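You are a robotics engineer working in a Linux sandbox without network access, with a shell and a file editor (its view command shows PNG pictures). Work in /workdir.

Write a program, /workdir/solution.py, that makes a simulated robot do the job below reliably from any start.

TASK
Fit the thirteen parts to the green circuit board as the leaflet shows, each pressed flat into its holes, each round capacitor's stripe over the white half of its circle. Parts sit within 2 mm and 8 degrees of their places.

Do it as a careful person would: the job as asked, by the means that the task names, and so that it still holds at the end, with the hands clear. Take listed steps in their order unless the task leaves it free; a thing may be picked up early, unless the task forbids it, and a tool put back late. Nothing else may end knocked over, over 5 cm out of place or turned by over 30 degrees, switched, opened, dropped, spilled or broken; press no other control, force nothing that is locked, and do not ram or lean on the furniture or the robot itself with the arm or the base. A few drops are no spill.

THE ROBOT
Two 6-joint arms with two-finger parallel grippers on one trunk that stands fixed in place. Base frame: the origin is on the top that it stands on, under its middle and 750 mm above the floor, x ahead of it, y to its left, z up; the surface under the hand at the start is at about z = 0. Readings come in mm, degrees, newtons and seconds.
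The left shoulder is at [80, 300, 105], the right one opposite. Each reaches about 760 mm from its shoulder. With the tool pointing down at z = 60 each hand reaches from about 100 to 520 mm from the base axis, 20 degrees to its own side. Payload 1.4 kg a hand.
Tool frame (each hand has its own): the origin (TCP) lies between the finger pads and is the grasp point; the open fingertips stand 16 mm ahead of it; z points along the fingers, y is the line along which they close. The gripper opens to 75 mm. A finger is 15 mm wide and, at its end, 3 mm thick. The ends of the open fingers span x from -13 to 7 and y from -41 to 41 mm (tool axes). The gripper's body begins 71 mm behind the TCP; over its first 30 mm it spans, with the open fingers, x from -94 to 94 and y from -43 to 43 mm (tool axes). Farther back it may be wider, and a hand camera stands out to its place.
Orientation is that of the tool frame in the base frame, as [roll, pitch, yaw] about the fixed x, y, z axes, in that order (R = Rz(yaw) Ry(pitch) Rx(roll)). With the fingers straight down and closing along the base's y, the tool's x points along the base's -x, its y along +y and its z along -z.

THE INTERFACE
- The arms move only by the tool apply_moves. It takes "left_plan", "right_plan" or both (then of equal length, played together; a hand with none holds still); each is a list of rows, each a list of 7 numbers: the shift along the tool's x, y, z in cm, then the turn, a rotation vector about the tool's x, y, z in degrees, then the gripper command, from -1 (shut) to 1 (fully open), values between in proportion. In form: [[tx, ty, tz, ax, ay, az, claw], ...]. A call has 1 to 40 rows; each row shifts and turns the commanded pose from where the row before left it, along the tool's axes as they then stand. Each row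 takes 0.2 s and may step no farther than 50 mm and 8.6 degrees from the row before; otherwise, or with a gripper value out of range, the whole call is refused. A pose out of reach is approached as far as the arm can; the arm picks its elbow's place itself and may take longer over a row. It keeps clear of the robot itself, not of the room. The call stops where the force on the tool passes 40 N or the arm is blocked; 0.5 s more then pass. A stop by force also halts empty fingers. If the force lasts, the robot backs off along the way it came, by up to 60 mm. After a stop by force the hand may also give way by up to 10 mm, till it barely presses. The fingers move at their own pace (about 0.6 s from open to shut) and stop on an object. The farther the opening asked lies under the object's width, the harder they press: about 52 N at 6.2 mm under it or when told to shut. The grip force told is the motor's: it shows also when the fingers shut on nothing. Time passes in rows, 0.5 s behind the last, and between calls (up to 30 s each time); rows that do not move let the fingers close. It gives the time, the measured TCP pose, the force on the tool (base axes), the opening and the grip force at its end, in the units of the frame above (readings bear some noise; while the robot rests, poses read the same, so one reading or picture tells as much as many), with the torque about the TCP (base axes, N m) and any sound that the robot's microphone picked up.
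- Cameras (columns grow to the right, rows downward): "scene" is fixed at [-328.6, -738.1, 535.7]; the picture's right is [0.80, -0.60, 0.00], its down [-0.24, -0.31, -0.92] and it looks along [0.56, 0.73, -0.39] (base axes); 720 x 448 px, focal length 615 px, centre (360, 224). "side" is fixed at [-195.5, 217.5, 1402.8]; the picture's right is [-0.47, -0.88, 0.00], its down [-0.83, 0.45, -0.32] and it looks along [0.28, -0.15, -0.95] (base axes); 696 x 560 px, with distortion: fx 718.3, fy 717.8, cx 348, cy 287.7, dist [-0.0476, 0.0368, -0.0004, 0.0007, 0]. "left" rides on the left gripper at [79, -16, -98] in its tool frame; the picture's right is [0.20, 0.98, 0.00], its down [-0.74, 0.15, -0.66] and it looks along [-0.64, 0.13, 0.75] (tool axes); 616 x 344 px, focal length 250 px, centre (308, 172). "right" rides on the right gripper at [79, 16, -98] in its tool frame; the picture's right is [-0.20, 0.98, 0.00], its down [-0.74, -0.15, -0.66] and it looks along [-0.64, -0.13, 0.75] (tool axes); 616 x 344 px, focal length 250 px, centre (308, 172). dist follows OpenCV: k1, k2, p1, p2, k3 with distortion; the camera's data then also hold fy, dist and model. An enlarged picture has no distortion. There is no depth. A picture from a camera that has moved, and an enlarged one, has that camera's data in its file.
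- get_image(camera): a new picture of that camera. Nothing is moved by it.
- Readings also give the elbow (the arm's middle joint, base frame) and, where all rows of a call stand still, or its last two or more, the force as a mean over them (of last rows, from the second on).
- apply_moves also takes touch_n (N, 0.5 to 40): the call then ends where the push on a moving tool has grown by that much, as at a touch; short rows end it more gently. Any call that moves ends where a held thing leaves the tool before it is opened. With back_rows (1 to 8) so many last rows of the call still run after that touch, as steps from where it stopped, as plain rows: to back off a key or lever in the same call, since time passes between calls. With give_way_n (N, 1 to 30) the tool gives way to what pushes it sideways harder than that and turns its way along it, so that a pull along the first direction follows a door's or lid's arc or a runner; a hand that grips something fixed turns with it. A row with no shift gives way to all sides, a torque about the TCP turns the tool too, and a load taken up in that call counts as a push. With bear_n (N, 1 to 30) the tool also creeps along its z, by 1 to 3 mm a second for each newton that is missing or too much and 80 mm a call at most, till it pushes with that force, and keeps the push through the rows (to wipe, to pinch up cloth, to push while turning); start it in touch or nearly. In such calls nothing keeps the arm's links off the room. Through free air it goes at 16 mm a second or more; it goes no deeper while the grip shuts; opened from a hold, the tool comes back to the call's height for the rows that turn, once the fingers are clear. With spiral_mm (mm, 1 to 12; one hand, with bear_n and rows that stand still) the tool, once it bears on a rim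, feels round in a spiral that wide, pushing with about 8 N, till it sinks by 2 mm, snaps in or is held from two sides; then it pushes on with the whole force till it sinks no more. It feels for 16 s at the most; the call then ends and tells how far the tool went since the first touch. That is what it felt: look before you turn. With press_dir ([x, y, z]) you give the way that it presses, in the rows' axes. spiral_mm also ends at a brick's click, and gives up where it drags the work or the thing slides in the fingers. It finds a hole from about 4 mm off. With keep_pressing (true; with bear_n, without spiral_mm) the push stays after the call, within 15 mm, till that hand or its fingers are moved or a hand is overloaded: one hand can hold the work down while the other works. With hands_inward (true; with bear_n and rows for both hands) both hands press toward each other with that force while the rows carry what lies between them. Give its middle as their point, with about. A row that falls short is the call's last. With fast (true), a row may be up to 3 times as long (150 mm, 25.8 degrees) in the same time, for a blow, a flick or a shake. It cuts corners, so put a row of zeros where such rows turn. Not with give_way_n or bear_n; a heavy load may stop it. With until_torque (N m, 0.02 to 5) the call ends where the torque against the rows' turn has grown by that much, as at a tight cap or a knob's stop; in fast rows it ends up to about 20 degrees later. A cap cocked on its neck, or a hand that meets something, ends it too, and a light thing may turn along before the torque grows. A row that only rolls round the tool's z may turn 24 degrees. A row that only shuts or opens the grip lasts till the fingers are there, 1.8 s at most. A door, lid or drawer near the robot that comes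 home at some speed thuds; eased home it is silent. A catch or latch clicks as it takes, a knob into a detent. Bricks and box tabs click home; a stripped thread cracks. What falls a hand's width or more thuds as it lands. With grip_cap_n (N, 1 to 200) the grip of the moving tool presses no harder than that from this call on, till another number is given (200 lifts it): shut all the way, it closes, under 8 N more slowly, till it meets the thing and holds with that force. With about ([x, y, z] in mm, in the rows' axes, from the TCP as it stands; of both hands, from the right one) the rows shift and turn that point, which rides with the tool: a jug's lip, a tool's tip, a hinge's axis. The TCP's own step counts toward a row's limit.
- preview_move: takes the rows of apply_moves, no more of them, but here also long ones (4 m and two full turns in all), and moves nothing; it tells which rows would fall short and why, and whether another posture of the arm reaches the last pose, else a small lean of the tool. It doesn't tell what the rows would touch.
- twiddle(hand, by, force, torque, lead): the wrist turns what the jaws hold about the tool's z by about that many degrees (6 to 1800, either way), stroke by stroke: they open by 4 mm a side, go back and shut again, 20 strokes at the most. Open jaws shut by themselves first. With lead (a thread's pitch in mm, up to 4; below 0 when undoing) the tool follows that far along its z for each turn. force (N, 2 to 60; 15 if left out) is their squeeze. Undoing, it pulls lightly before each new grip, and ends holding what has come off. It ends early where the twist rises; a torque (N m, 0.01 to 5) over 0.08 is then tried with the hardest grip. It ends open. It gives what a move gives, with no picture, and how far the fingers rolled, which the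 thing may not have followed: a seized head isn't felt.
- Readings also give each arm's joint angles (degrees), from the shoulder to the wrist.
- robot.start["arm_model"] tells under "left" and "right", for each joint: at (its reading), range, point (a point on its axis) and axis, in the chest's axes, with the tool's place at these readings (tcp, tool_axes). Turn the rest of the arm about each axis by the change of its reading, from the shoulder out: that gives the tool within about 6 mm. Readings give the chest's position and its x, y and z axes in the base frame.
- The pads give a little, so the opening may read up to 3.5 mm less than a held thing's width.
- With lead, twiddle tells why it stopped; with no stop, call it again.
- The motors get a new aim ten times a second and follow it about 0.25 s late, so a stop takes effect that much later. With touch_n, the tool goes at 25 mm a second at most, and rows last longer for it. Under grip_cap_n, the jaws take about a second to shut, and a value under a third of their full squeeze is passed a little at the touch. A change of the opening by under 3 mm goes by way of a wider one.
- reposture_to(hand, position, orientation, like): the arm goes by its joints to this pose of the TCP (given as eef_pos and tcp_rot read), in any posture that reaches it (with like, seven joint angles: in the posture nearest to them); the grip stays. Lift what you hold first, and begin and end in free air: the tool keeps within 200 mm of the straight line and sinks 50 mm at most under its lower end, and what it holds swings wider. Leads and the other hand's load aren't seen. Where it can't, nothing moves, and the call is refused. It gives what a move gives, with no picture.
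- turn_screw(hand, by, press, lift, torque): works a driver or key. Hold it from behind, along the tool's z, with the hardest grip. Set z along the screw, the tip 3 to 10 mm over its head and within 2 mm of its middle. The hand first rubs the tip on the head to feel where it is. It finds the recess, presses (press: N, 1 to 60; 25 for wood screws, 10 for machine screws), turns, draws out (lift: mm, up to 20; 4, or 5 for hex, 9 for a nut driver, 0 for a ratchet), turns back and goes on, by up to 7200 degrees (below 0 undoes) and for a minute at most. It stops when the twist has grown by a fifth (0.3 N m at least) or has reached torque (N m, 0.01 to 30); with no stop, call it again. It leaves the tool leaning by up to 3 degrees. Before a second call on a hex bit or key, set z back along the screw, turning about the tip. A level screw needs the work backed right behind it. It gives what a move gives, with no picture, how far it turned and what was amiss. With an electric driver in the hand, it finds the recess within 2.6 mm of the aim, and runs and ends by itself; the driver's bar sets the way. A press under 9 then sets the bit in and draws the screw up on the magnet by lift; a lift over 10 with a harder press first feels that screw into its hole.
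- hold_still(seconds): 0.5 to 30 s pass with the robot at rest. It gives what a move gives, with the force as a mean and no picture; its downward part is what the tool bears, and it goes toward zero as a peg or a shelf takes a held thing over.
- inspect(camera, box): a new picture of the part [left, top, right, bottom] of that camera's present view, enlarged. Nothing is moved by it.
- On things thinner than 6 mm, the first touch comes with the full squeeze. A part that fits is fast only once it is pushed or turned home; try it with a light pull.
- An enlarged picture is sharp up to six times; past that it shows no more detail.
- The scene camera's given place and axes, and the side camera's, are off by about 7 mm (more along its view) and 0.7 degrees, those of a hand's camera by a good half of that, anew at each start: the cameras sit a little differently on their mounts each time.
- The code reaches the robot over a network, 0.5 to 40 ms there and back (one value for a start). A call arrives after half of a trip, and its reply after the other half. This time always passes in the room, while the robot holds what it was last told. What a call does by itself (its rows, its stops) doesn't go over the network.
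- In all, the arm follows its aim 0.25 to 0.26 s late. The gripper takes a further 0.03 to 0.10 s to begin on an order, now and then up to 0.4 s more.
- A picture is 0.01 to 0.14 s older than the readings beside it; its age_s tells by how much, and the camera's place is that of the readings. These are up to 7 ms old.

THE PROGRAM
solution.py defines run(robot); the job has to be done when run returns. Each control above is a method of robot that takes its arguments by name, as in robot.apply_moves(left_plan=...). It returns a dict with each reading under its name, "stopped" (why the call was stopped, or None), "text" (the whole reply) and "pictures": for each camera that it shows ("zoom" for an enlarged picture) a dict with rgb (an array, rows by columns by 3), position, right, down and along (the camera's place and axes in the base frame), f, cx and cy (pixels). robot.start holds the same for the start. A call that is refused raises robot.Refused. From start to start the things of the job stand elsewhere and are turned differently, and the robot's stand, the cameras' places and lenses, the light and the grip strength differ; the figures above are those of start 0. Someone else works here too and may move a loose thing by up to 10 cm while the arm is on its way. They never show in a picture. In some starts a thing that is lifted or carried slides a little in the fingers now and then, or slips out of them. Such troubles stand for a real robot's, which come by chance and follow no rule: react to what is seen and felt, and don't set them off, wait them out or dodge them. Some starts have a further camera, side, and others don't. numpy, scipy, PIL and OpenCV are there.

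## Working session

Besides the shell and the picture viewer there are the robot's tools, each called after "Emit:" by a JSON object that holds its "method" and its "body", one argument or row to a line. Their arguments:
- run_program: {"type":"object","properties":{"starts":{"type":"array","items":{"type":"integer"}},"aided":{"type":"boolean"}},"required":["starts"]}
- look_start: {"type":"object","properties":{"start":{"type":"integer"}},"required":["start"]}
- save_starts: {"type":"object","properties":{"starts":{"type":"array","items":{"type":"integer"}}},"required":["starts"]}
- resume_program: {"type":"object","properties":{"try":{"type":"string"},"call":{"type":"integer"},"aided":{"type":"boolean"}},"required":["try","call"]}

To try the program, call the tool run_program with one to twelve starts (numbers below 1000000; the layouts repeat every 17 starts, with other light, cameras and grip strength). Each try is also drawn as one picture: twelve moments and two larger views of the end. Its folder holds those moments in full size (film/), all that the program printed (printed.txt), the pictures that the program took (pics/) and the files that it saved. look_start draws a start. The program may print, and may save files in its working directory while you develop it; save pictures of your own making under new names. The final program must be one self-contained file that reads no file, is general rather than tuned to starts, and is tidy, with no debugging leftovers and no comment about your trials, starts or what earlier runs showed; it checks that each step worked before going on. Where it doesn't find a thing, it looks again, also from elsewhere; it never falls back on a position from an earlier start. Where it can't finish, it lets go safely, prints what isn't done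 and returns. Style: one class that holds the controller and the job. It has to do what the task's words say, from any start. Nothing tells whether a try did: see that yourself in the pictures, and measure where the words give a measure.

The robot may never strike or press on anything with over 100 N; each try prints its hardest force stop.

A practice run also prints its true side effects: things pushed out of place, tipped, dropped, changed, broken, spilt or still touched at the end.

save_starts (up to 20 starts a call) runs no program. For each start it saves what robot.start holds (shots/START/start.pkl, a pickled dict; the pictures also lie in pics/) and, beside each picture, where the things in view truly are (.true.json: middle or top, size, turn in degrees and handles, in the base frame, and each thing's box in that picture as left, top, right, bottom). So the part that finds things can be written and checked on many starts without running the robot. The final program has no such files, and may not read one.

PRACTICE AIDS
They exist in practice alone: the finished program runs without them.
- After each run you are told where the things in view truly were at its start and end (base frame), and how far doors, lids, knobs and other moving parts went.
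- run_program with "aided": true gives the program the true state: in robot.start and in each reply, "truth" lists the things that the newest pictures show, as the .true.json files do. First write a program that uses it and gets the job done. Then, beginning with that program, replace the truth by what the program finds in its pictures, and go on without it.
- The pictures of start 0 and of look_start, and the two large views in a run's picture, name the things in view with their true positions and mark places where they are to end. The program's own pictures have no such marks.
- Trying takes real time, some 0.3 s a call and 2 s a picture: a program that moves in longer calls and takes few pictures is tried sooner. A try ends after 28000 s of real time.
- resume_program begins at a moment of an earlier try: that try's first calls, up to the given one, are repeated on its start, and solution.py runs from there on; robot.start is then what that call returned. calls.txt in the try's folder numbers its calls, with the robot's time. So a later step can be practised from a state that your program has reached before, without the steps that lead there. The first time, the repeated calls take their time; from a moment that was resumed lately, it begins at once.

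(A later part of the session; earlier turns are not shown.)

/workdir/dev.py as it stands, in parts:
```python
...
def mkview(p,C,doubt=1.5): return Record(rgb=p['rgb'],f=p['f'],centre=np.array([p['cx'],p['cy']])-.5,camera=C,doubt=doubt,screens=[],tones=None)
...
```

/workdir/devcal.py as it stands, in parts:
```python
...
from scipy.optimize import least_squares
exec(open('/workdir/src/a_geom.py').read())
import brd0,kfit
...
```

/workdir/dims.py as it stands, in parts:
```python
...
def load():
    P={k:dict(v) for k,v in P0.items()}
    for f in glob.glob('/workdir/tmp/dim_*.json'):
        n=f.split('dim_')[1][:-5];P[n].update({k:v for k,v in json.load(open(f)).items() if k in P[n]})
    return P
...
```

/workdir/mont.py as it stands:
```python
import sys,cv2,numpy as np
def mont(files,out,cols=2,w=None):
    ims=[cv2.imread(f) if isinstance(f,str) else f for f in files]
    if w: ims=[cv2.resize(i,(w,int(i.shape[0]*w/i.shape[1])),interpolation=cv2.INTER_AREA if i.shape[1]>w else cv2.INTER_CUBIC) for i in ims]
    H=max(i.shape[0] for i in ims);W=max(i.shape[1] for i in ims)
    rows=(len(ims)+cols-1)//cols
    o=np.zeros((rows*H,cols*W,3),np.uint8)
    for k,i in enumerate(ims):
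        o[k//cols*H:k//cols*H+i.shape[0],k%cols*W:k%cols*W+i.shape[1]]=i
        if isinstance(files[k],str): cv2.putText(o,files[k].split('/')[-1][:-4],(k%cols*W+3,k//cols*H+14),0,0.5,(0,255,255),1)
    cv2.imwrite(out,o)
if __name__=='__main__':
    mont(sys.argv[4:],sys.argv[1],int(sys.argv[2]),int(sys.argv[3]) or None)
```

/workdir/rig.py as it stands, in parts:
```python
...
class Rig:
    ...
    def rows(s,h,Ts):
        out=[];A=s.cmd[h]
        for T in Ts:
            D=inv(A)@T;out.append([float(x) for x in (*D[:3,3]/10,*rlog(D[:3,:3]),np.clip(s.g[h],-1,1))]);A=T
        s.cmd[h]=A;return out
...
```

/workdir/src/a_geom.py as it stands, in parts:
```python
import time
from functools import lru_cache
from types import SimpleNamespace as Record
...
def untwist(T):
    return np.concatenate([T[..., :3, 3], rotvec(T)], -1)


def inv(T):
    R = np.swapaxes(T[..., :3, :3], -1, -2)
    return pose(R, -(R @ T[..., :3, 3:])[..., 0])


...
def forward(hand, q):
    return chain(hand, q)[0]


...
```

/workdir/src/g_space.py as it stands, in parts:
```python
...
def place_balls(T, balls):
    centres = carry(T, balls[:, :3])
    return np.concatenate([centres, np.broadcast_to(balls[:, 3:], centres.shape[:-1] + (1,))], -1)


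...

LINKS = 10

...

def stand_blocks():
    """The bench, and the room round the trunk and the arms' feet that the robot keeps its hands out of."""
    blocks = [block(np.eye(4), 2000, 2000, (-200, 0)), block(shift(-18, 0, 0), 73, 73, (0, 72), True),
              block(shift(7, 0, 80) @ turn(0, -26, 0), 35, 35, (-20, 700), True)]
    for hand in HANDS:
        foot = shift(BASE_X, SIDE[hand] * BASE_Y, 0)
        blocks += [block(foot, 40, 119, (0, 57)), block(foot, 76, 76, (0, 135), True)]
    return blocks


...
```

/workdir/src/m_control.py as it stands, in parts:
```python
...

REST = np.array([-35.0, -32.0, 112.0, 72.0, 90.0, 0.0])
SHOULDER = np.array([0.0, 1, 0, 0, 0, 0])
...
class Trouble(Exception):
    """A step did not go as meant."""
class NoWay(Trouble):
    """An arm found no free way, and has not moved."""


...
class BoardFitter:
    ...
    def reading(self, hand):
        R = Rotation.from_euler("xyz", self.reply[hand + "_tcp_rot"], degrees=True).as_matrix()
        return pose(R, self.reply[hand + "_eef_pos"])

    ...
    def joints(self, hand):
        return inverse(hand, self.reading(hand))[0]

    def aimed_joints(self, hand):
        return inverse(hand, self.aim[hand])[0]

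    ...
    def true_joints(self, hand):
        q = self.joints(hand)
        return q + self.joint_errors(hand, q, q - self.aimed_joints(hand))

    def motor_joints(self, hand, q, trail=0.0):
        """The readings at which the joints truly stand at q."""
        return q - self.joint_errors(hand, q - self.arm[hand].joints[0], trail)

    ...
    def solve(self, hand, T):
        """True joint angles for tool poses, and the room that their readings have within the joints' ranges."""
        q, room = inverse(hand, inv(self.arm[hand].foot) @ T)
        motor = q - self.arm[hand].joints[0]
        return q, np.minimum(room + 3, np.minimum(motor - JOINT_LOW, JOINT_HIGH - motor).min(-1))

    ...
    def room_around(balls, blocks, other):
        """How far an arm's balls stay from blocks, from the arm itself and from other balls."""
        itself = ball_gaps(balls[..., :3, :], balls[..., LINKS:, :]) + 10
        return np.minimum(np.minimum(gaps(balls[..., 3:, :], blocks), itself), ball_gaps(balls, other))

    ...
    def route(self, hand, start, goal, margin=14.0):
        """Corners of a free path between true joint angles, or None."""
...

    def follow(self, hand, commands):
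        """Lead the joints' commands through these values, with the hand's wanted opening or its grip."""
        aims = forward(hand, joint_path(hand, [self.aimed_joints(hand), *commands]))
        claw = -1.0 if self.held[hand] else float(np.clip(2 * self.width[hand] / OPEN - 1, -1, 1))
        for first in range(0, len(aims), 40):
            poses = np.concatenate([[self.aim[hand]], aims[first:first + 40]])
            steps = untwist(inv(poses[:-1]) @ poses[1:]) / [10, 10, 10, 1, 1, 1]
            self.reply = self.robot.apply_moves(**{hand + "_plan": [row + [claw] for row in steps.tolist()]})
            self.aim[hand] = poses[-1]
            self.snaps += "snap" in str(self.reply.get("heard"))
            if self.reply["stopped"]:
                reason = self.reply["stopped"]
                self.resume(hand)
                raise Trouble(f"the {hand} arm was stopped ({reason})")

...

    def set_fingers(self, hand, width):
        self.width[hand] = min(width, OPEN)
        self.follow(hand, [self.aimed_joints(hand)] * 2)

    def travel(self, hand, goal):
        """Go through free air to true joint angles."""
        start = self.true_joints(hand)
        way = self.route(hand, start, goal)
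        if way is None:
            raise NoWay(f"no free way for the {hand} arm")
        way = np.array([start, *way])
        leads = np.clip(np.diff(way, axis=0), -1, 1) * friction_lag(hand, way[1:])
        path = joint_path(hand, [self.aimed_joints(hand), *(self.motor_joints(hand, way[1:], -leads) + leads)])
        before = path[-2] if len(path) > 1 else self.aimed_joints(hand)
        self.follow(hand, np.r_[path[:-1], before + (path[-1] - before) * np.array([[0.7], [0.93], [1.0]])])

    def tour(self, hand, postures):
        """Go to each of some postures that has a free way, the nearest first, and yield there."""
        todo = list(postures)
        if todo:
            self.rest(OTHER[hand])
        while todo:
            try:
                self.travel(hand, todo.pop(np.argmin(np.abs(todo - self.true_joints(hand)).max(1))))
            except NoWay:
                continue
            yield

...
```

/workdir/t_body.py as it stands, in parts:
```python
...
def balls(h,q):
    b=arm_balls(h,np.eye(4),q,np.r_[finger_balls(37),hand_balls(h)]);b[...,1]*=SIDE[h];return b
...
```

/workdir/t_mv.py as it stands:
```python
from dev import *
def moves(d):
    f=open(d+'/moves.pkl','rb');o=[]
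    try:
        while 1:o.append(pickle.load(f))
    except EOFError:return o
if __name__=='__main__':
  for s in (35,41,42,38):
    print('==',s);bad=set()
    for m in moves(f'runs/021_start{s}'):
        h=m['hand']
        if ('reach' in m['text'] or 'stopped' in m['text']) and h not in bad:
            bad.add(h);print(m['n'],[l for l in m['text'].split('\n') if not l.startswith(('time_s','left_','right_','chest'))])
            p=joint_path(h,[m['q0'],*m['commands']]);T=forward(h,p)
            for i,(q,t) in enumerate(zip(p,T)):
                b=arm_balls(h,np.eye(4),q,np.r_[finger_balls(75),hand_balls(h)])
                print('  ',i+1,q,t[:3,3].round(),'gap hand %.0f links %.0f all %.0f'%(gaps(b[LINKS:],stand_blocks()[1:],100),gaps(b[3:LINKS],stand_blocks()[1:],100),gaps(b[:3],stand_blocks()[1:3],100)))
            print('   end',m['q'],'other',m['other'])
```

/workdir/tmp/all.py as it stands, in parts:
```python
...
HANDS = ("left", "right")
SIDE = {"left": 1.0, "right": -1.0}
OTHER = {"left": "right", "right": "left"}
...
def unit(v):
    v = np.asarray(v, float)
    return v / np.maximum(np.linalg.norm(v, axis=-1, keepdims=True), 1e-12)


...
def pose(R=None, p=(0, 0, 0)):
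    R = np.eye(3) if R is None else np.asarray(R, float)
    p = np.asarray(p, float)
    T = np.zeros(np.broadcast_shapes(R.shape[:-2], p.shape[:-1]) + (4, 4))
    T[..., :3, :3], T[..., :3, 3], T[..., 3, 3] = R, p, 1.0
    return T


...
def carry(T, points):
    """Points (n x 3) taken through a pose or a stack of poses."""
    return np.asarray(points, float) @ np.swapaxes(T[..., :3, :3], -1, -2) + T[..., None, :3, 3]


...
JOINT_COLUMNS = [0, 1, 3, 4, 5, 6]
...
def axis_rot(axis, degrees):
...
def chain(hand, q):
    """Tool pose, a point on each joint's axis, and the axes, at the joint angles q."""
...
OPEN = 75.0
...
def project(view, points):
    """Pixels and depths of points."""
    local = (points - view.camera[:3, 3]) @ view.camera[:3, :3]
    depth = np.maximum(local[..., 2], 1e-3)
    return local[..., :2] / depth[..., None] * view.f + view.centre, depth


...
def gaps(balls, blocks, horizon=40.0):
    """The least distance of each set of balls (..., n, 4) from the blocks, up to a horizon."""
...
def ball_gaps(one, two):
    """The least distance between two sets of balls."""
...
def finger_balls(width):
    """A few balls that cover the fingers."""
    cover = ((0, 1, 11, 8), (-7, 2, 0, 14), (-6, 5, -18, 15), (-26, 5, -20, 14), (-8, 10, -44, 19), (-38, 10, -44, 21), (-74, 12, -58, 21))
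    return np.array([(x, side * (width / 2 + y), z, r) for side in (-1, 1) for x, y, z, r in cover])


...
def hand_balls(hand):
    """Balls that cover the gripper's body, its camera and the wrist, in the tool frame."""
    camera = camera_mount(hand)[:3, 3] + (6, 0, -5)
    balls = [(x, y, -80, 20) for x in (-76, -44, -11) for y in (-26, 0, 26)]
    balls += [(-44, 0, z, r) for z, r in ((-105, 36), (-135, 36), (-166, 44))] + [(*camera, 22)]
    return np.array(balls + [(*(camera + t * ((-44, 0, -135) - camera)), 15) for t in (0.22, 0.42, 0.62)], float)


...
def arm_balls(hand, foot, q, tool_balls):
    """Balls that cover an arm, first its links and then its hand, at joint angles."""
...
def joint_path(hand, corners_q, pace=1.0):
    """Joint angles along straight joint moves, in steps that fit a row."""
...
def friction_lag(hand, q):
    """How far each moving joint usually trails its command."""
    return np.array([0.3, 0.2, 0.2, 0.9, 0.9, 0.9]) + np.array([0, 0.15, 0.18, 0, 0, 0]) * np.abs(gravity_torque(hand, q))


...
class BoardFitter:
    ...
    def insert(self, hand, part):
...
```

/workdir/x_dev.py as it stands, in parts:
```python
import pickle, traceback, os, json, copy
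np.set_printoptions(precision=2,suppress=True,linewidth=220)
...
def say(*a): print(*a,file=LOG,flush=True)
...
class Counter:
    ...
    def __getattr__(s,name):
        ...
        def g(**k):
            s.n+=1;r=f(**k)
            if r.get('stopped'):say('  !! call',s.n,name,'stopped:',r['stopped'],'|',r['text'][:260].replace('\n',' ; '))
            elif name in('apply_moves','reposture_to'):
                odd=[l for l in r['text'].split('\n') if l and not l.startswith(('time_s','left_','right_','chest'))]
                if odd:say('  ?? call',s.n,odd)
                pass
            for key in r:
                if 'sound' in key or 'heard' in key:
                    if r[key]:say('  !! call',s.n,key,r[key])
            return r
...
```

```bash
cd /workdir && cat x_prev.py; cat > tmp/t1.py <<'EOF'
import sys;sys.path.insert(0,'/workdir')
from t_mv import *
for s in (42,38):
    for m in moves(f'runs/021_start{s}'):
        h=m['hand']
        if 'leant' in m['text'] or 'other arm' in m['text'] or 'stopped' in m['text']:
            print(s,m['n'],[l[:150] for l in m['text'].split('\n') if not l.startswith(('time_s','left_','right_','chest')) and 'allow' not in l])
            a=arm_balls(h,np.eye(4),m['q'],np.r_[finger_balls(75),hand_balls(h)]);b=arm_balls(OTHER[h],np.eye(4),m['other'],np.r_[finger_balls(75),hand_balls(OTHER[h])])
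            d=np.linalg.norm(a[:,None,:3]-b[:,:3],axis=-1)-a[:,None,3]-b[:,3];i,j=np.unravel_index(d.argmin(),d.shape);print('   ',m['q'],i,j,a[i],b[j],d.min())
EOF
python3 tmp/t1.py
```

```text
import re
def run(robot):
    c=Dev(Counter(robot));rng=np.random.default_rng(int(robot.start['left_eef_pos'][0]*10))
    for h in HANDS:c.resume(h)
    c.withdraw();out=[]
    for h in HANDS:
        s=SIDE[h];mid=np.array([20.,5,95,75,90,0]);c.travel(h,mid) if 0 else None
        n=20000;R=rot(rng.normal(size=(n,3))*(25,25,0)*rng.choice([.3,1,2],(n,1)))@axis_rot(2,rng.uniform(0,360,n))@TOOL_DOWN
        P=rng.uniform((-60,-200,10),(200,450,120),(n,3));P[::4,2]+=rng.uniform(0,250,len(P[::4]));P[:,1]*=s
        q,room=inverse(h,pose(R,P));q=q[room>5][:330]
        for goal in q:
            T=forward(h,goal);away=shift(rng.uniform(120,220),s*rng.uniform(-40,100)*(1 if s*T[1,3]<200 else -1),rng.uniform(0,60))@T;a,room=inverse(h,away)
            if room<5:a=np.array([10.,0,105,70,goal[4],goal[5]])
            qs=np.r_[np.linspace(c.aimed_joints(h),a,5)[1:],np.linspace(a,goal,37)[1:]]
            Pp=np.concatenate([[c.aim[h]],forward(h,qs)]);steps=untwist(inv(Pp[:-1])@Pp[1:])/[10,10,10,1,1,1]
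            try:r=robot.preview_move(**{h+'_plan':[row+[0.] for row in steps.tolist()]})
            except robot.Refused as e:say(e);continue
            out.append((h,qs,r['text']))
    pickle.dump(out,open('prev.pkl','wb'))
42 80 ['the right forearm leant on something, up to 8 N']
    [ 86.45  31.91  52.13  74.22 114.6   31.6 ] 22 1 [101.65 189.05 232.62  21.  ] [  6.11 261.89 238.02  48.  ] 51.25699986138042
42 82 ['right hand out of reach, approached as far as the arm can: row 2 (row 2: the arm would meet the other arm; short by 9.0 mm and 7.0 degrees)', 'the right forearm leant on something, up to 6 N']
    [ 86.48  31.97  51.91  74.66 115.39  28.55] 23 1 [111.43 208.77 261.46  21.  ] [  5.97 261.79 237.91  48.  ] 51.369007204456764
42 84 ['right hand out of reach, approached as far as the arm can: row 1 (row 1: the arm would meet the other arm; short by 31.0 mm and 4.0 degrees)', 'the right forearm leant on something, up to 6 N']
    [ 86.51  32.01  51.83  74.72 115.45  28.5 ] 23 1 [111.28 208.81 261.47  21.  ] [  5.99 261.8  237.92  48.  ] 51.2054395443721
42 86 ['the right forearm leant on something, up to 6 N']
    [ 74.7   30.48  87.39  -5.3  136.61  -7.29] 23 14 [253.94 248.35 220.95  21.  ] [228.6  358.14 246.68  19.  ] 75.57265506214395
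42 88 ['right hand out of reach, approached as far as the arm can: row 4 (row 4: the arm would meet the other arm; short by 22.0 mm and 3.0 degrees)', 'the right forearm leant on something, up to 10 N']
    [ 86.7   27.21  69.78  33.22 137.04  -4.13] 23 36 [135.74 246.44 269.93  21.  ] [121.15 318.43 251.29  22.  ] 32.7789319772271
42 90 ['the right forearm leant on something, up to 5 N']
    [ 67.81  10.95 117.24 -25.18 121.68 -11.88] 23 14 [256.15 153.47 234.71  21.  ] [228.9  357.68 246.92  19.  ] 166.38295778231668
38 90 ['right hand out of reach, approached as far as the arm can: row 3 (row 3: the arm would meet the other arm; short by 27.0 mm and 6.0 degrees)']
    [ 88.4   30.66  67.36  36.24 121.63 -51.59] 23 0 [ 85.45 230.45 207.03  21.  ] [ 36.45 283.34 183.43  48.  ] 6.869358575257763
```

View /workdir/runs/021_start42/film.png

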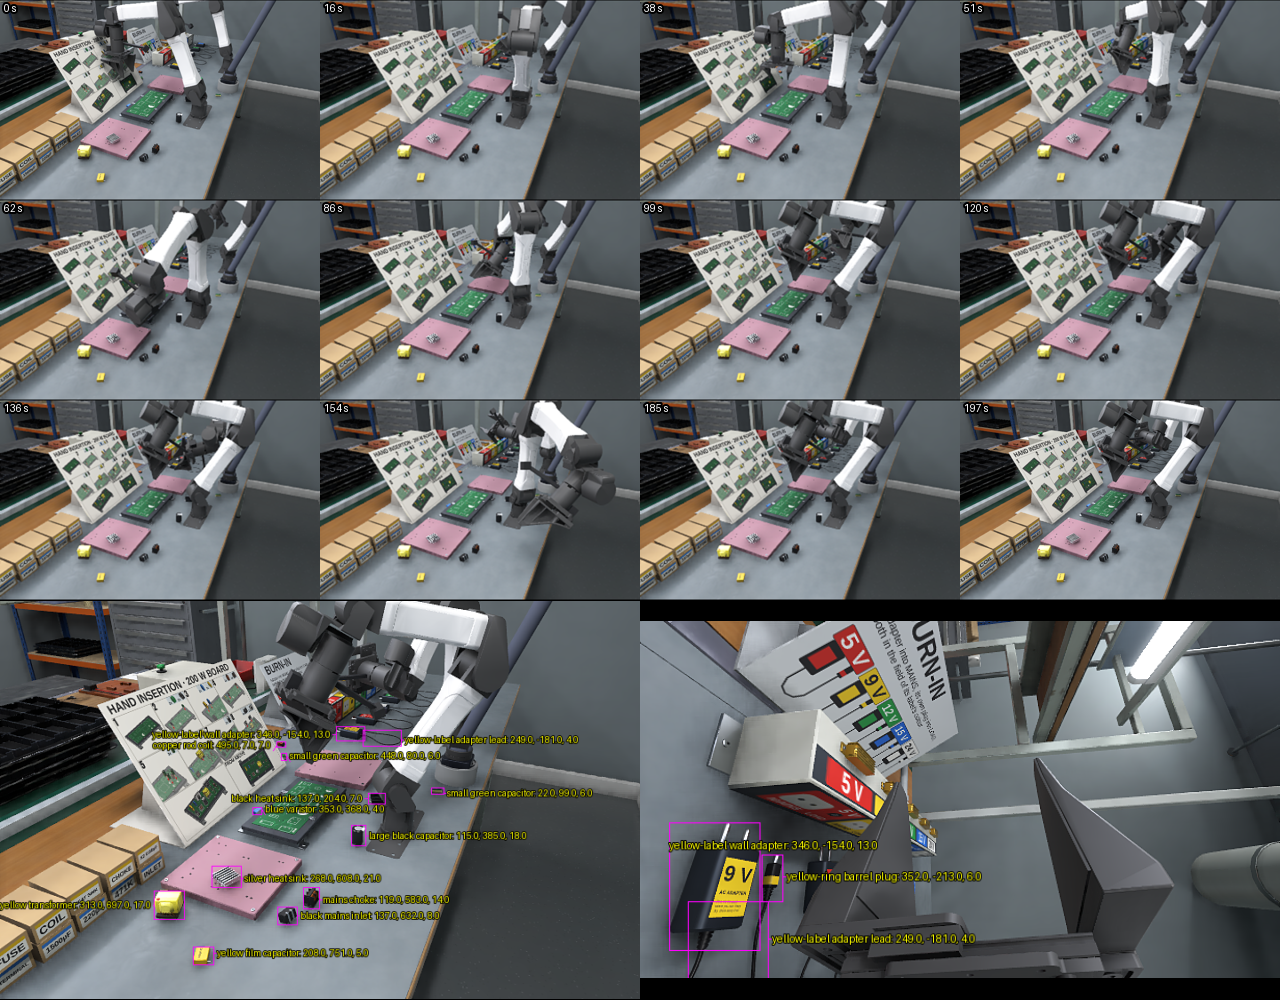

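```bash
cd /workdir && ls runs/021_start42/film/; python3 -c "
import cv2,glob
from mont import mont
f=sorted(glob.glob('runs/021_start42/film/*'));print(cv2.imread(f[0]).shape)
mont([f[4],f[7],f[8],f[9]],'tmp/a.png',2,700)"
```

```text
00_0s.png
01_16s.png
02_38s.png
03_51s.png
04_62s.png
05_86s.png
06_99s.png
07_120s.png
08_136s.png
09_154s.png
10_185s.png
11_197s.png
(400, 640, 3)
```

View /workdir/tmp/a.png

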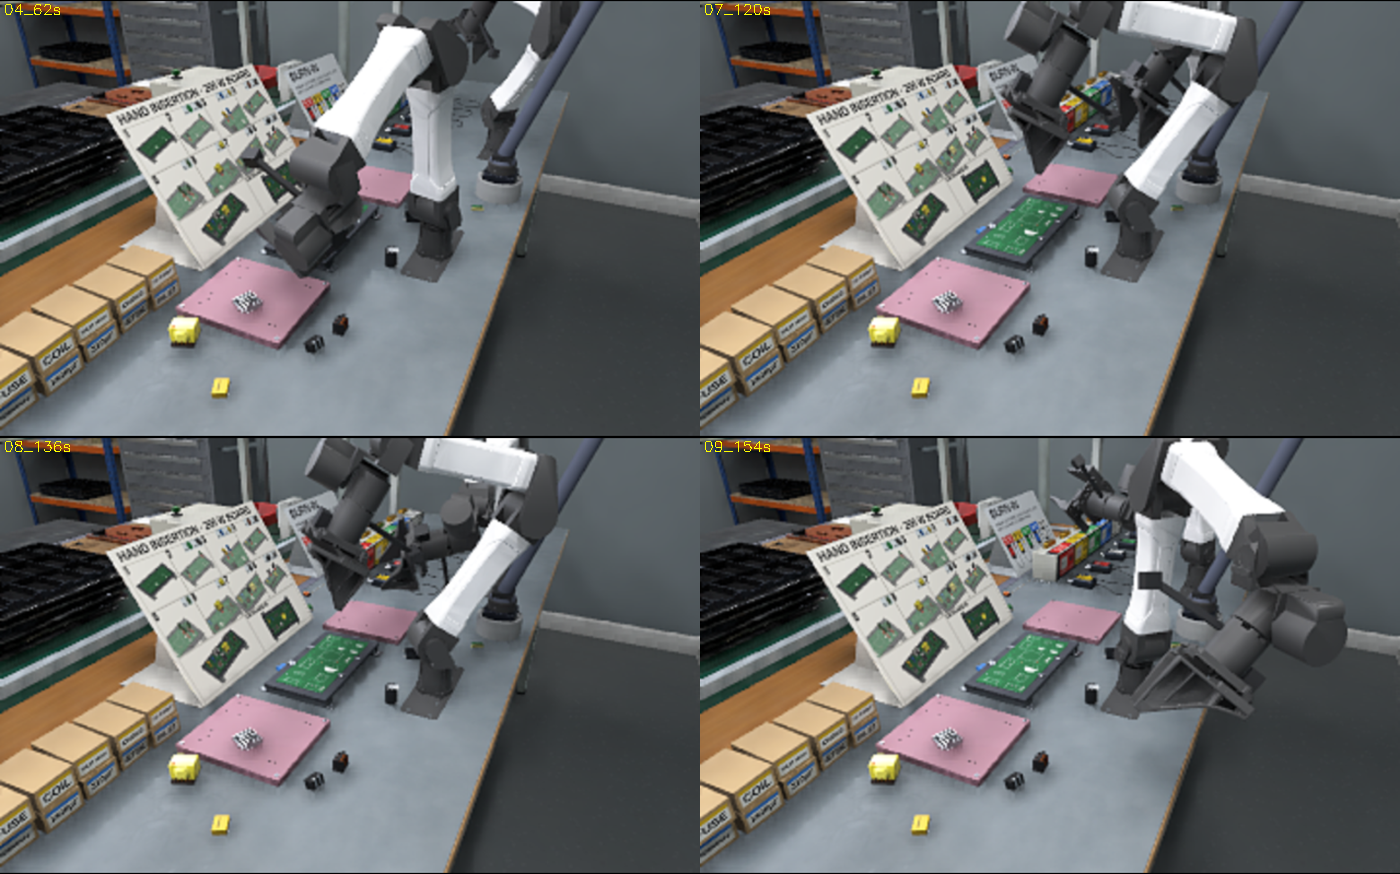

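```bash
cd /workdir && cat > tmp/t2.py <<'EOF'
import sys;sys.path.insert(0,'/workdir')
from dev import *
ims=[]
for k in map(int,sys.argv[1:]):
    st=pickle.load(open(f'/workdir/shots/{k}/start.pkl','rb'))
    for cam in ('scene','side'):
        if cam not in st['pictures']:continue
        p=st['pictures'][cam];C=pose(np.stack([p['right'],p['down'],p['along']],1),p['position']);v=mkview(p,C);S=2.5
        im=cv2.resize((255*(p['rgb'][:,:,::-1]/255.)**.6).astype(np.uint8),None,fx=S,fy=S,interpolation=cv2.INTER_CUBIC);pts=[]
        for h in HANDS:
            q=np.array(st[h+'_joint angles'])[JOINT_COLUMNS];b=arm_balls(h,np.eye(4),q,np.r_[finger_balls(75),hand_balls(h)])
            px,d=project(v,b[:,:3])
            for u,dd,r in zip(px,d,b[:,3]):cv2.circle(im,tuple(((u+.5)*S).astype(int).tolist()),int(S*r*v.f/dd),(0,0,255),1,cv2.LINE_AA)
            pts.append((d.mean(),px))
        px=min(pts,key=lambda a:a[0])[1]*S;c=(px.min(0)+px.max(0))/2;im=cv2.getRectSubPix(im,(690,690),tuple(c));ims.append(im)
mont(ims[:4],'/workdir/tmp/a.png',2)
EOF
python3 tmp/t2.py 0 3 5 7
```

```text
(no output)
```

View /workdir/tmp/a.png

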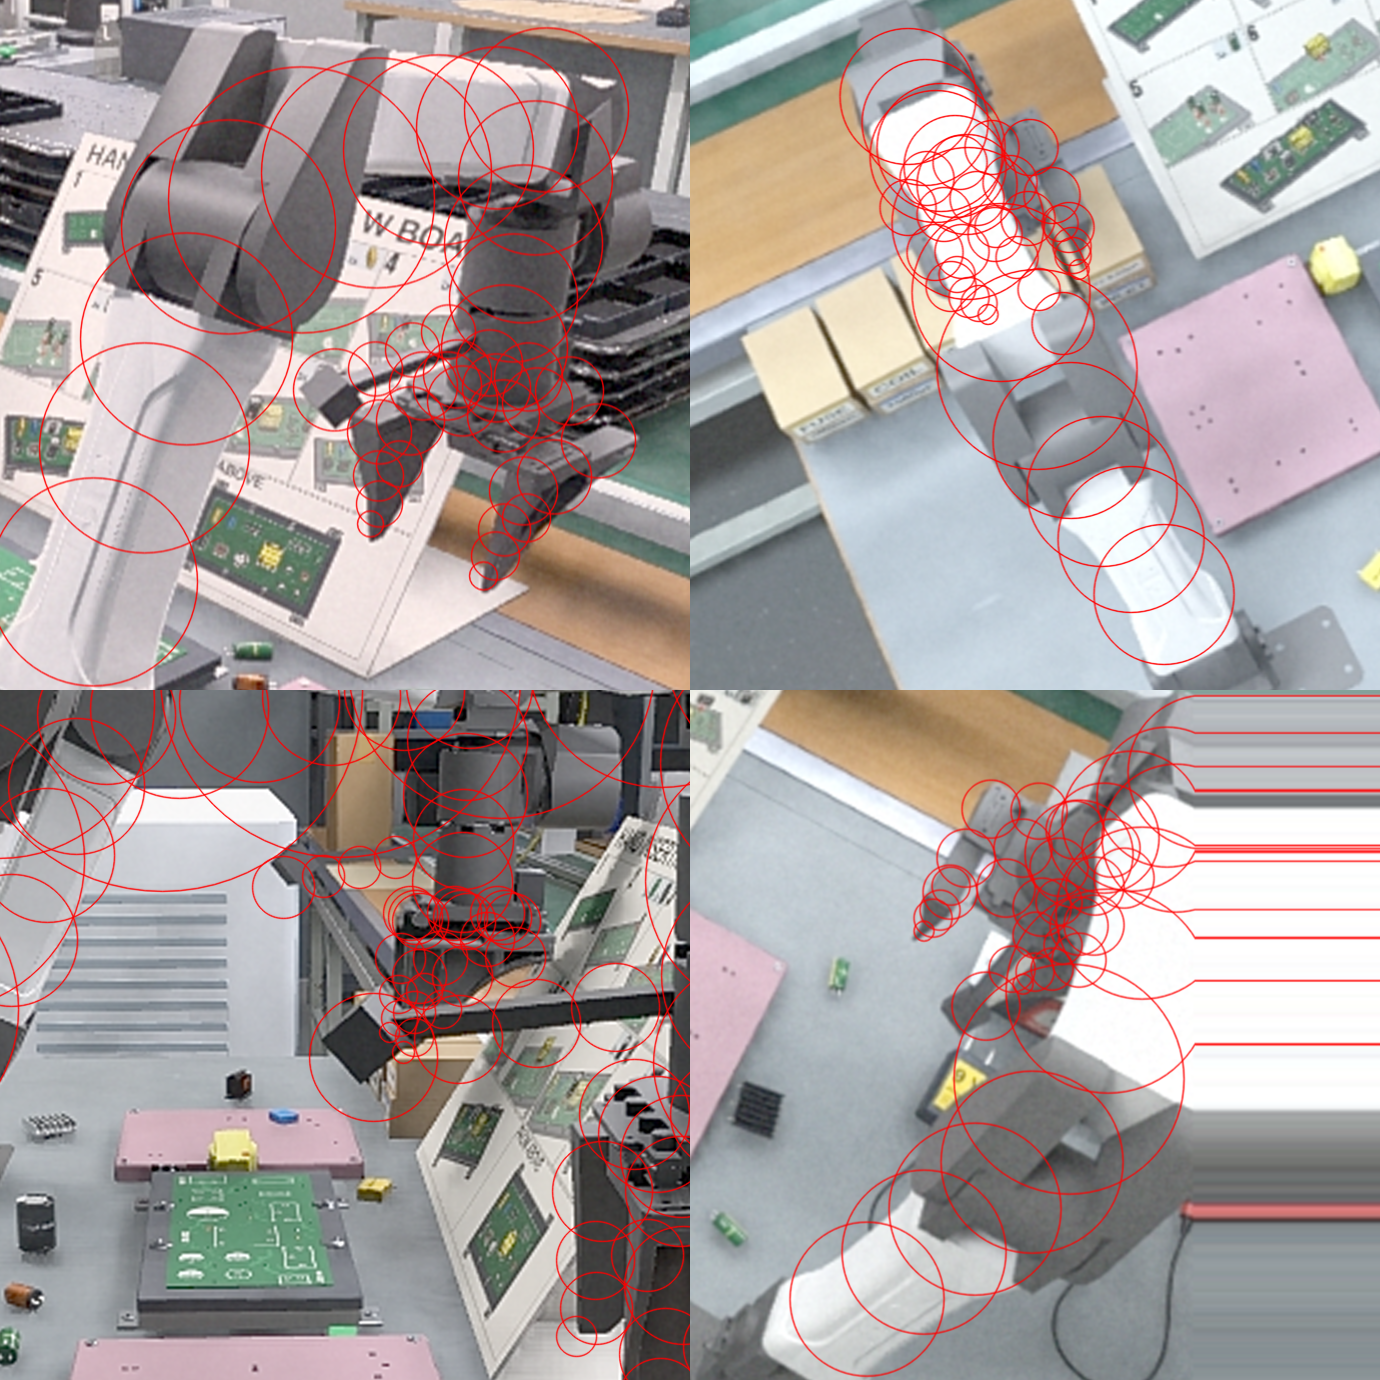

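```bash
cd /workdir && cat t_body5.py; ls runs/*/prev.pkl
```

```text
from dev import *
from scipy.optimize import least_squares
free,hit=pickle.load(open('tmp/body.pkl','rb'))
qf=np.array([q for h,q in free]);qh=np.array([q for h,q,_ in hit]);qb=np.array([q for h,_,q in hit])
Tf=forward('left',qf);b=carry(Tf,[[-44,0,-80]])[:,0];near=np.minimum(np.hypot(b[:,0]-60,b[:,1]-300)-60,np.hypot(b[:,0],b[:,1]))<160
rng=np.random.default_rng(0);k=rng.choice(np.flatnonzero(near),1200,replace=False)
q=np.r_[qh,qb,qf[k]];y=np.r_[-np.ones(len(qh)),np.ones(len(qb)+len(k))]
balls=arm_balls('left',np.eye(4),q,np.r_[finger_balls(37),hand_balls('left')] if sys.argv[1]=='a' else np.r_[finger_balls(37),hand_balls('left'),[(x,y,-56,16) for x in(-76,-38,0) for y in(-48,48)]])
def G(x):
    bl=[[block(shift(60,s*300,0),x[0],x[1],(0,x[2])) for s in(1,-1)],[block(shift(60,s*300,0),x[3],x[3],(0,x[4]),True) for s in(1,-1)],[block(shift(x[5],0,0),x[6],x[6],(0,x[7]),True)],[block(shift(x[8],0,80)@turn(0,x[9],0),x[10],x[10],(0,600),True)]]
    return np.stack([gaps(balls[:,3:],b,80.) for b in bl]+[ball_gaps(balls[:,:3],balls[:,LINKS:])+x[11]],1).astype(float)
x0=np.array([40,120,60,70,160,-10,65,90,0,-22,35,10.]);x=x0
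def res(x,sc):return np.r_[np.sqrt(np.log1p(np.logaddexp(0,-y*G(x).min(1)/sc))*np.where(y<0,2,1)+1e-9),.02*(x-x0)]
for sc in(8,3):x=least_squares(lambda d,sc:res(x+d,sc),np.zeros(len(x)),jac=lambda d,sc:np.array([res(x+d+e,sc)-res(x+d-e,sc) for e in np.eye(len(x))*.3]).T/.6,args=(sc,),max_nfev=14).x+x
g=G(x);m=g.min(1);print((res(x,3)**2).sum(),x.round(),'hit',np.percentile(m[y<0],[5,50,80,90,95,99]),'free',np.percentile(m[y>0],[.5,1,5,10]),np.bincount(g[y<0].argmin(1)))
for j in range(5):
    kk=(g.argmin(1)==j);print(j,np.percentile(m[kk&(y<0)],[10,50,90,97]))
t=arm_balls('left',np.eye(4),np.array([[59.22,-23.31,147.38,56.29,90.06,81.18],[45,-23.31,147.38,56.29,90.06,81.18],[70,-22.34,150.36,49.38,99.67,-99.84],REST]),np.r_[finger_balls(37),hand_balls('left')]);balls=t;print(G(x))
runs/019_start0/prev.pkl
runs/019_start4/prev.pkl
```

```bash
cd /workdir && python3 - <<'EOF'
s=open('src/g_space.py').read()
a=s.index('LINKS = 10');b=s.index('def stand_blocks')
s=s[:a]+'''UPPER_BALLS = ((0.35, 46), (0.6, 44), (0.8, 48))
FORE_BALLS = ((0, 0, 58), (32, 34, 58), (72, 58, 56), (125, 60, 46), (170, 60, 44), (210, 60, 42), (245, 60, 46))
WRIST_BALLS = ((-38, 22, 46), (0, 58, 40))
LINKS = len(UPPER_BALLS + FORE_BALLS + WRIST_BALLS)


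def arm_balls(hand, foot, q, tool_balls):
    """Balls that cover an arm, first its links and then its hand, at joint angles."""
    T, points, axes = chain(hand, q)
    shoulder, elbow, pitch, wrist = (points[..., k, :] for k in (1, 2, 3, 4))
    fore = axis_rot(2, -SIDE[hand] * q[..., 0]) @ axis_rot(1, q[..., 1] + q[..., 2] - 90)
    links = [(shoulder + t * (elbow - shoulder), r) for t, r in UPPER_BALLS]
    links += [(elbow + along * fore[..., 0] + up * fore[..., 2], r) for along, up, r in FORE_BALLS]
    links += [(wrist + along * unit(wrist - pitch) + up * SIDE[hand] * axes[..., 4, :], r) for along, up, r in WRIST_BALLS]
    centres = carry(foot, np.stack([centre for centre, _ in links], -2))
    radii = np.broadcast_to([[r] for _, r in links], centres.shape[:-1] + (1,))
    return np.concatenate([np.concatenate([centres, radii], -1), place_balls(foot @ T, tool_balls)], -2)


'''+s[b:]
open('src/g_space.py','w').write(s)
EOF
python3 tmp/t2.py 0 3 5 7; python3 t_mv.py | cut -c1-150 | sed -n '1,22p'; python3 tmp/t1.py | grep -v "^[0-9]"
```

```text
== 35
17 ["left hand out of reach, approached as far as the arm can: row 6 (row 6: the arm would meet the robot's body; short by 14.0 mm and 2.0 degrees)", 
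   1 [ 79.64  20.02  89.48  70.64 120.06 -82.28] [243. -27. 132.] gap hand 89 links 100 all 100
   2 [ 84.35  14.78  95.57  72.6  121.71 -75.02] [214.  -3. 139.] gap hand 66 links 100 all 100
   3 [ 89.07   9.54 101.66  74.56 123.35 -67.76] [190.  24. 145.] gap hand 49 links 69 all 100
   4 [ 93.79   4.3  107.75  76.52 125.   -60.5 ] [171.  52. 149.] gap hand 33 links 33 all 100
   5 [ 98.5   -0.95 113.84  78.48 126.64 -53.24] [156.  81. 151.] gap hand 27 links 4 all 100
   6 [103.22  -6.19 119.93  80.44 128.29 -45.98] [147. 110. 152.] gap hand 35 links -9 all 100
   7 [106.52  -9.86 124.19  81.81 129.44 -40.9 ] [143. 130. 151.] gap hand 48 links -4 all 100
   8 [107.6  -11.07 125.59  82.26 129.82 -39.23] [142. 136. 151.] gap hand 42 links 0 all 100
   9 [107.93 -11.43 126.02  82.4  129.94 -38.72] [142. 138. 151.] gap hand 40 links 2 all 100
   end [100.31  -2.64 115.89  78.36 126.39 -50.51] other [-35.02 -32.26 112.38  71.47  91.    -0.19]
== 41
19 ["left hand out of reach, approached as far as the arm can: row 2 (row 2: the arm would meet the robot's body; short by 4.0 mm and 2.0 degrees)", "
   1 [105.83  -3.13 140.52  74.73 163.86 -91.  ] [178.  85. 162.] gap hand 44 links 10 all 100
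   2 [102.02  -0.6  134.61  73.93 160.45 -91.89] [187.  73. 163.] gap hand 37 links -13 all 100
   3 [ 98.21   1.93 128.7   73.12 157.04 -92.78] [198.  62. 164.] gap hand 23 links -20 all 100
   4 [ 94.4    4.46 122.79  72.31 153.64 -93.67] [210.  50. 164.] gap hand 19 links -5 all 100
   5 [ 90.58   6.99 116.87  71.5  150.23 -94.56] [223.  37. 165.] gap hand 27 links 23 all 100
   6 [ 88.39   9.56 112.12  70.57 145.82 -93.61] [230.  26. 159.] gap hand 36 links 44 all 100
   7 [ 86.19  12.14 107.37  69.65 141.41 -92.67] [237.  14. 153.] gap hand 49 links 67 all 100
   8 [ 83.99  14.71 102.62  68.72 137.   -91.72] [244.   0. 147.] gap hand 66 links 87 all 100
    [ 86.45  31.91  52.13  74.22 114.6   31.6 ] 11 5 [ 89.64 177.37 366.93  40.  ] [  7.61 262.95 397.73  56.  ] 26.476525096185696
    [ 86.48  31.97  51.91  74.66 115.39  28.55] 11 5 [ 89.34 177.14 367.07  40.  ] [  7.31 262.74 397.61  56.  ] 26.42582074693793
    [ 86.51  32.01  51.83  74.72 115.45  28.5 ] 11 5 [ 89.13 177.24 367.1   40.  ] [  7.32 262.75 397.65  56.  ] 26.217998355157675
    [ 74.7   30.48  87.39  -5.3  136.61  -7.29] 25 16 [253.94 248.35 220.95  21.  ] [228.6  358.14 246.68  19.  ] 75.57265506214395
    [ 86.7   27.21  69.78  33.22 137.04  -4.13] 11 5 [ 87.95 184.34 366.08  40.  ] [  6.74 262.53 397.49  56.  ] 21.02982832960258
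    [ 67.81  10.95 117.24 -25.18 121.68 -11.88] 25 16 [256.15 153.47 234.71  21.  ] [228.9  357.68 246.92  19.  ] 166.38295778231668
    [ 88.4   30.66  67.36  36.24 121.63 -51.59] 11 4 [ 73.96 198.88 347.22  40.  ] [-17.26 245.35 368.56  58.  ] 6.5836884293898805
```

View /workdir/tmp/a.png

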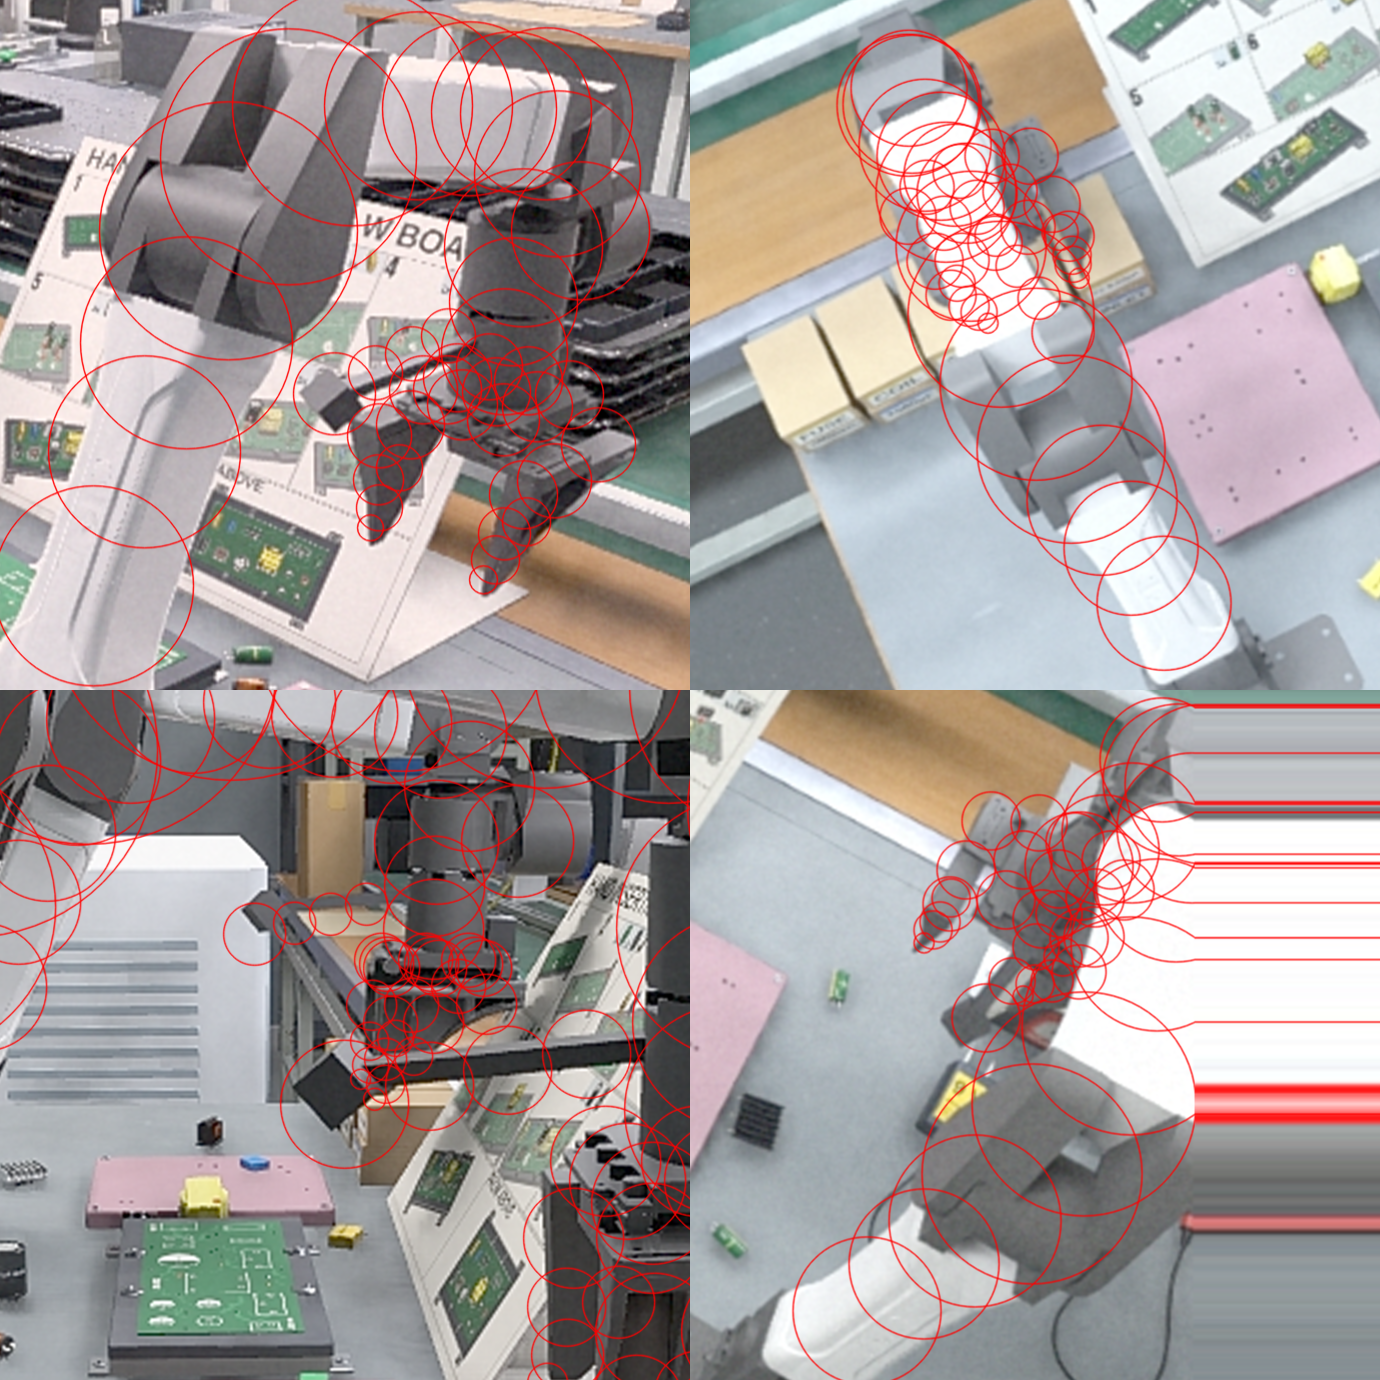

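```bash
cd /workdir && export OMP_NUM_THREADS=1; sed -i 's/WRIST_BALLS = ((-38, 22, 46), (0, 58, 40))/WRIST_BALLS = ((-38, 22, 46), (0, 62, 42))/' src/g_space.py && timeout 500 python3 t_body5.py a
```

```text
1084.3643601608974 [ 40. 119.  57.  76. 128. -11.  66.  70.  10. -27.  30.  12.] hit [-22.76  -5.25   1.02   3.88   7.12  12.69] free [-24.56 -21.54 -13.33  -8.45] [125 234  85 176  43]
0 [-14.57  -5.32   3.66   7.29]
1 [-21.85  -4.99   5.59  11.26]
2 [-16.26  -3.92   3.16   4.51]
3 [-20.39  -7.84   3.04   7.16]
4 [-11.37  -4.61   8.41  10.97]
[[-11.89  24.89  48.78  59.89  89.81]
 [  2.68  24.89  64.04  76.58  89.81]
 [-18.39  26.1   80.    80.    90.76]
 [ 80.    80.    80.    80.    56.33]]
```

```bash
cd /workdir && python3 - <<'EOF'
s=open('src/m_control.py').read()
s=s.replace("REST = np.array([-35.0, -32.0, 112.0, 72.0, 90.0, 0.0])","REST = np.array([-55.0, -3.0, 96.0, 74.0, 90.0, 0.0])")
a=s.index('    def follow(self');b=s.index('    def set_fingers')
s=s[:a]+'''    def rows(self, hand, aims):
        """The plan that takes a hand's commanded pose through some poses, with its wanted opening or its grip."""
        claw = -1.0 if self.held[hand] else float(np.clip(2 * self.width[hand] / OPEN - 1, -1, 1))
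        poses = np.concatenate([[self.aim[hand]], aims])
        steps = untwist(inv(poses[:-1]) @ poses[1:]) / [10, 10, 10, 1, 1, 1]
        return {hand + "_plan": [row + [claw] for row in steps.tolist()]}

    def permitted(self, hand, commands):
        """How many of some closely spaced joint commands the robot's own guard lets pass."""
        picks = np.unique(np.linspace(0, len(commands) - 1, 40).round().astype(int))
        text = self.robot.preview_move(**self.rows(hand, forward(hand, commands[picks])))["text"]
        short = re.search(r"fall short: rows? (\\d+)", text)
        return picks[int(short[1]) - 1] if short else len(commands)

    def follow(self, hand, commands):
        """Lead the joints' commands through these values."""
        aims = forward(hand, joint_path(hand, [self.aimed_joints(hand), *commands]))
        for some in np.split(aims, range(40, len(aims), 40)):
            self.reply = self.robot.apply_moves(**self.rows(hand, some))
            self.aim[hand] = some[-1]
            self.snaps += "snap" in str(self.reply.get("heard"))
            if self.reply["stopped"] or "out of reach" in self.reply["text"]:
                reason = "was stopped" if self.reply["stopped"] else "fell short"
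                self.resume(hand)
                raise Trouble(f"the {hand} arm {reason}")

    def resume(self, hand):
        """A move that ends early leaves the commanded pose unknown: set it anew, to where the tool is."""
        self.aim[hand] = self.reading(hand)
        try:
            self.reply = self.robot.reposture_to(hand=hand, position=list(self.reply[hand + "_eef_pos"]),
                                                 orientation=list(self.reply[hand + "_tcp_rot"]),
                                                 like=list(self.reply[hand + "_joint angles"]))
        except self.robot.Refused:
            pass

'''+s[b:]
a=s.index('    def travel(self');b=s.index('    def tour')
s=s[:a]+'''    def travel(self, hand, goal, onward=()):
        """Go through free air to true joint angles, provided that the arm may go on from there to some tool poses."""
        start = self.true_joints(hand)
        for margin in (14.0, 26.0, 40.0):
            way = self.route(hand, start, goal, margin)
            if way is None:
                break
            way = np.array([start, *way])
            leads = np.clip(np.diff(way, axis=0), -1, 1) * friction_lag(hand, way[1:])
            path = joint_path(hand, [self.aimed_joints(hand), *(self.motor_joints(hand, way[1:], -leads) + leads)])
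            further = [self.motor_joints(hand, self.solve(hand, T)[0]) for T in onward]
            whole = np.r_[path, joint_path(hand, [path[-1], path[-1], *further])]
            passed = self.permitted(hand, whole)
            if passed == len(whole):
                return self.run_along(hand, np.r_[[self.aimed_joints(hand)], path])
            if passed >= len(path) - 1:
                break
        raise NoWay(f"no free way for the {hand} arm")

    def run_along(self, hand, path):
        """Follow a path of joint commands and ease in at its end; if something is in the way, go back."""
        try:
            self.follow(hand, np.r_[path[1:-1], path[-2] + (path[-1] - path[-2]) * np.array([[0.7], [0.93], [1.0]])])
        except Trouble as trouble:
            reached = np.argmin(np.abs(path - self.joints(hand)).max(1))
            self.follow(hand, path[:max(reached, 1)][::-1])
            self.resume(hand)
            raise NoWay(trouble) from None

'''+s[b:]
s=s.replace('''        return np.minimum(np.minimum(gaps(balls[..., 3:, :], blocks), itself), ball_gaps(balls, other))''',
'''        other = other + (np.arange(len(other)) < LINKS)[:, None] * (0, 0, 0, 20)
        return np.minimum(np.minimum(gaps(balls[..., 3:, :], blocks), itself), ball_gaps(balls, other))''')
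s=s.replace('"""An arm found no free way, and has not moved."""','"""An arm found no free way, and is where it was."""')
open('src/m_control.py','w').write(s)
s=open('src/a_geom.py').read();s=s.replace('import time\n','import re\n');open('src/a_geom.py','w').write(s)
s=open('x_dev.py').read();s=s.replace('import pickle,','import time, pickle,').replace("odd=[l for l in r['text'].split('\\n') if l and not","odd=[l for l in r['text'].split('\\n') if l and 'allow a turn' not in l and not")
s=s.replace("            for key in r:\n","            elif name=='preview_move' and 'every row' not in r['text']:say('  ?? preview',s.n,r['text'][:170].replace('\\n',' ; '),'of',len(list(k.values())[0]))\n            for key in r:\n")
open('x_dev.py','w').write(s)
EOF
grep -n "room_around" src/*.py; python3 - <<'EOF'
import pickle,collections,re
c=collections.Counter()
for f in('019_start0','019_start4'):
    for h,q,t in pickle.load(open(f'/workdir/runs/{f}/prev.pkl','rb')):c[re.sub(r'[\d.]+','N',t)[:230]]+=1
for k,v in c.most_common(8):print(v,repr(k))
EOF
```

```text
src/m_control.py:158:    def room_around(balls, blocks, other):
src/m_control.py:165:        return self.room_around(self.body(hand, q), self.blocks(), self.body(OTHER[hand]))
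src/p_plan.py:20:            cost[k] += 2 * shortfall(self.room_around(balls, self.blocks(part), self.body(OTHER[hand], REST)), 4, 20)
src/p_plan.py:77:            free = self.room_around(stance(giver, q), blocks, self.body(taker, REST)) > 22
src/p_plan.py:86:        apart = np.minimum(self.room_around(two, blocks, one[:, :LINKS]), ball_gaps(one, two[:, :LINKS]))
574 'every row is in reach'
14 "left hand would fall short: row N, N, N, N, N, N, N (row N: the arm would meet the robot's body; short by N mm and N degrees; no clear posture reaches the last pose from here)"
12 "left hand would fall short: row N, N, N, N, N, N, N, N, N, N, N, N (row N: the arm would meet the robot's body; short by N mm and N degrees; no clear posture reaches the last pose from here)"
12 "left hand would fall short: row N, N, N, N, N (row N: the arm would meet the robot's body; short by N mm and N degrees; no clear posture reaches the last pose from here)"
12 "right hand would fall short: row N, N, N, N, N, N, N, N, N, N (row N: the arm would meet the robot's body; short by N mm and N degrees; no clear posture reaches the last pose from here)"
12 "right hand would fall short: row N, N, N, N, N (row N: the arm would meet the robot's body; short by N mm and N degrees; no clear posture reaches the last pose from here)"
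11 "right hand would fall short: row N, N, N, N, N, N, N, N, N, N, N, N, N, N, N, N, N, N, N, N, N, N, N, N, N, N, N, N, N, N, N, N, N, N, N, N, N (row N: the arm would meet the robot's body; short by N mm and N degrees; no clear post"
10 "left hand would fall short: row N, N, N, N, N, N, N, N (row N: the arm would meet the robot's body; short by N mm and N degrees; no clear posture reaches the last pose from here)"
```

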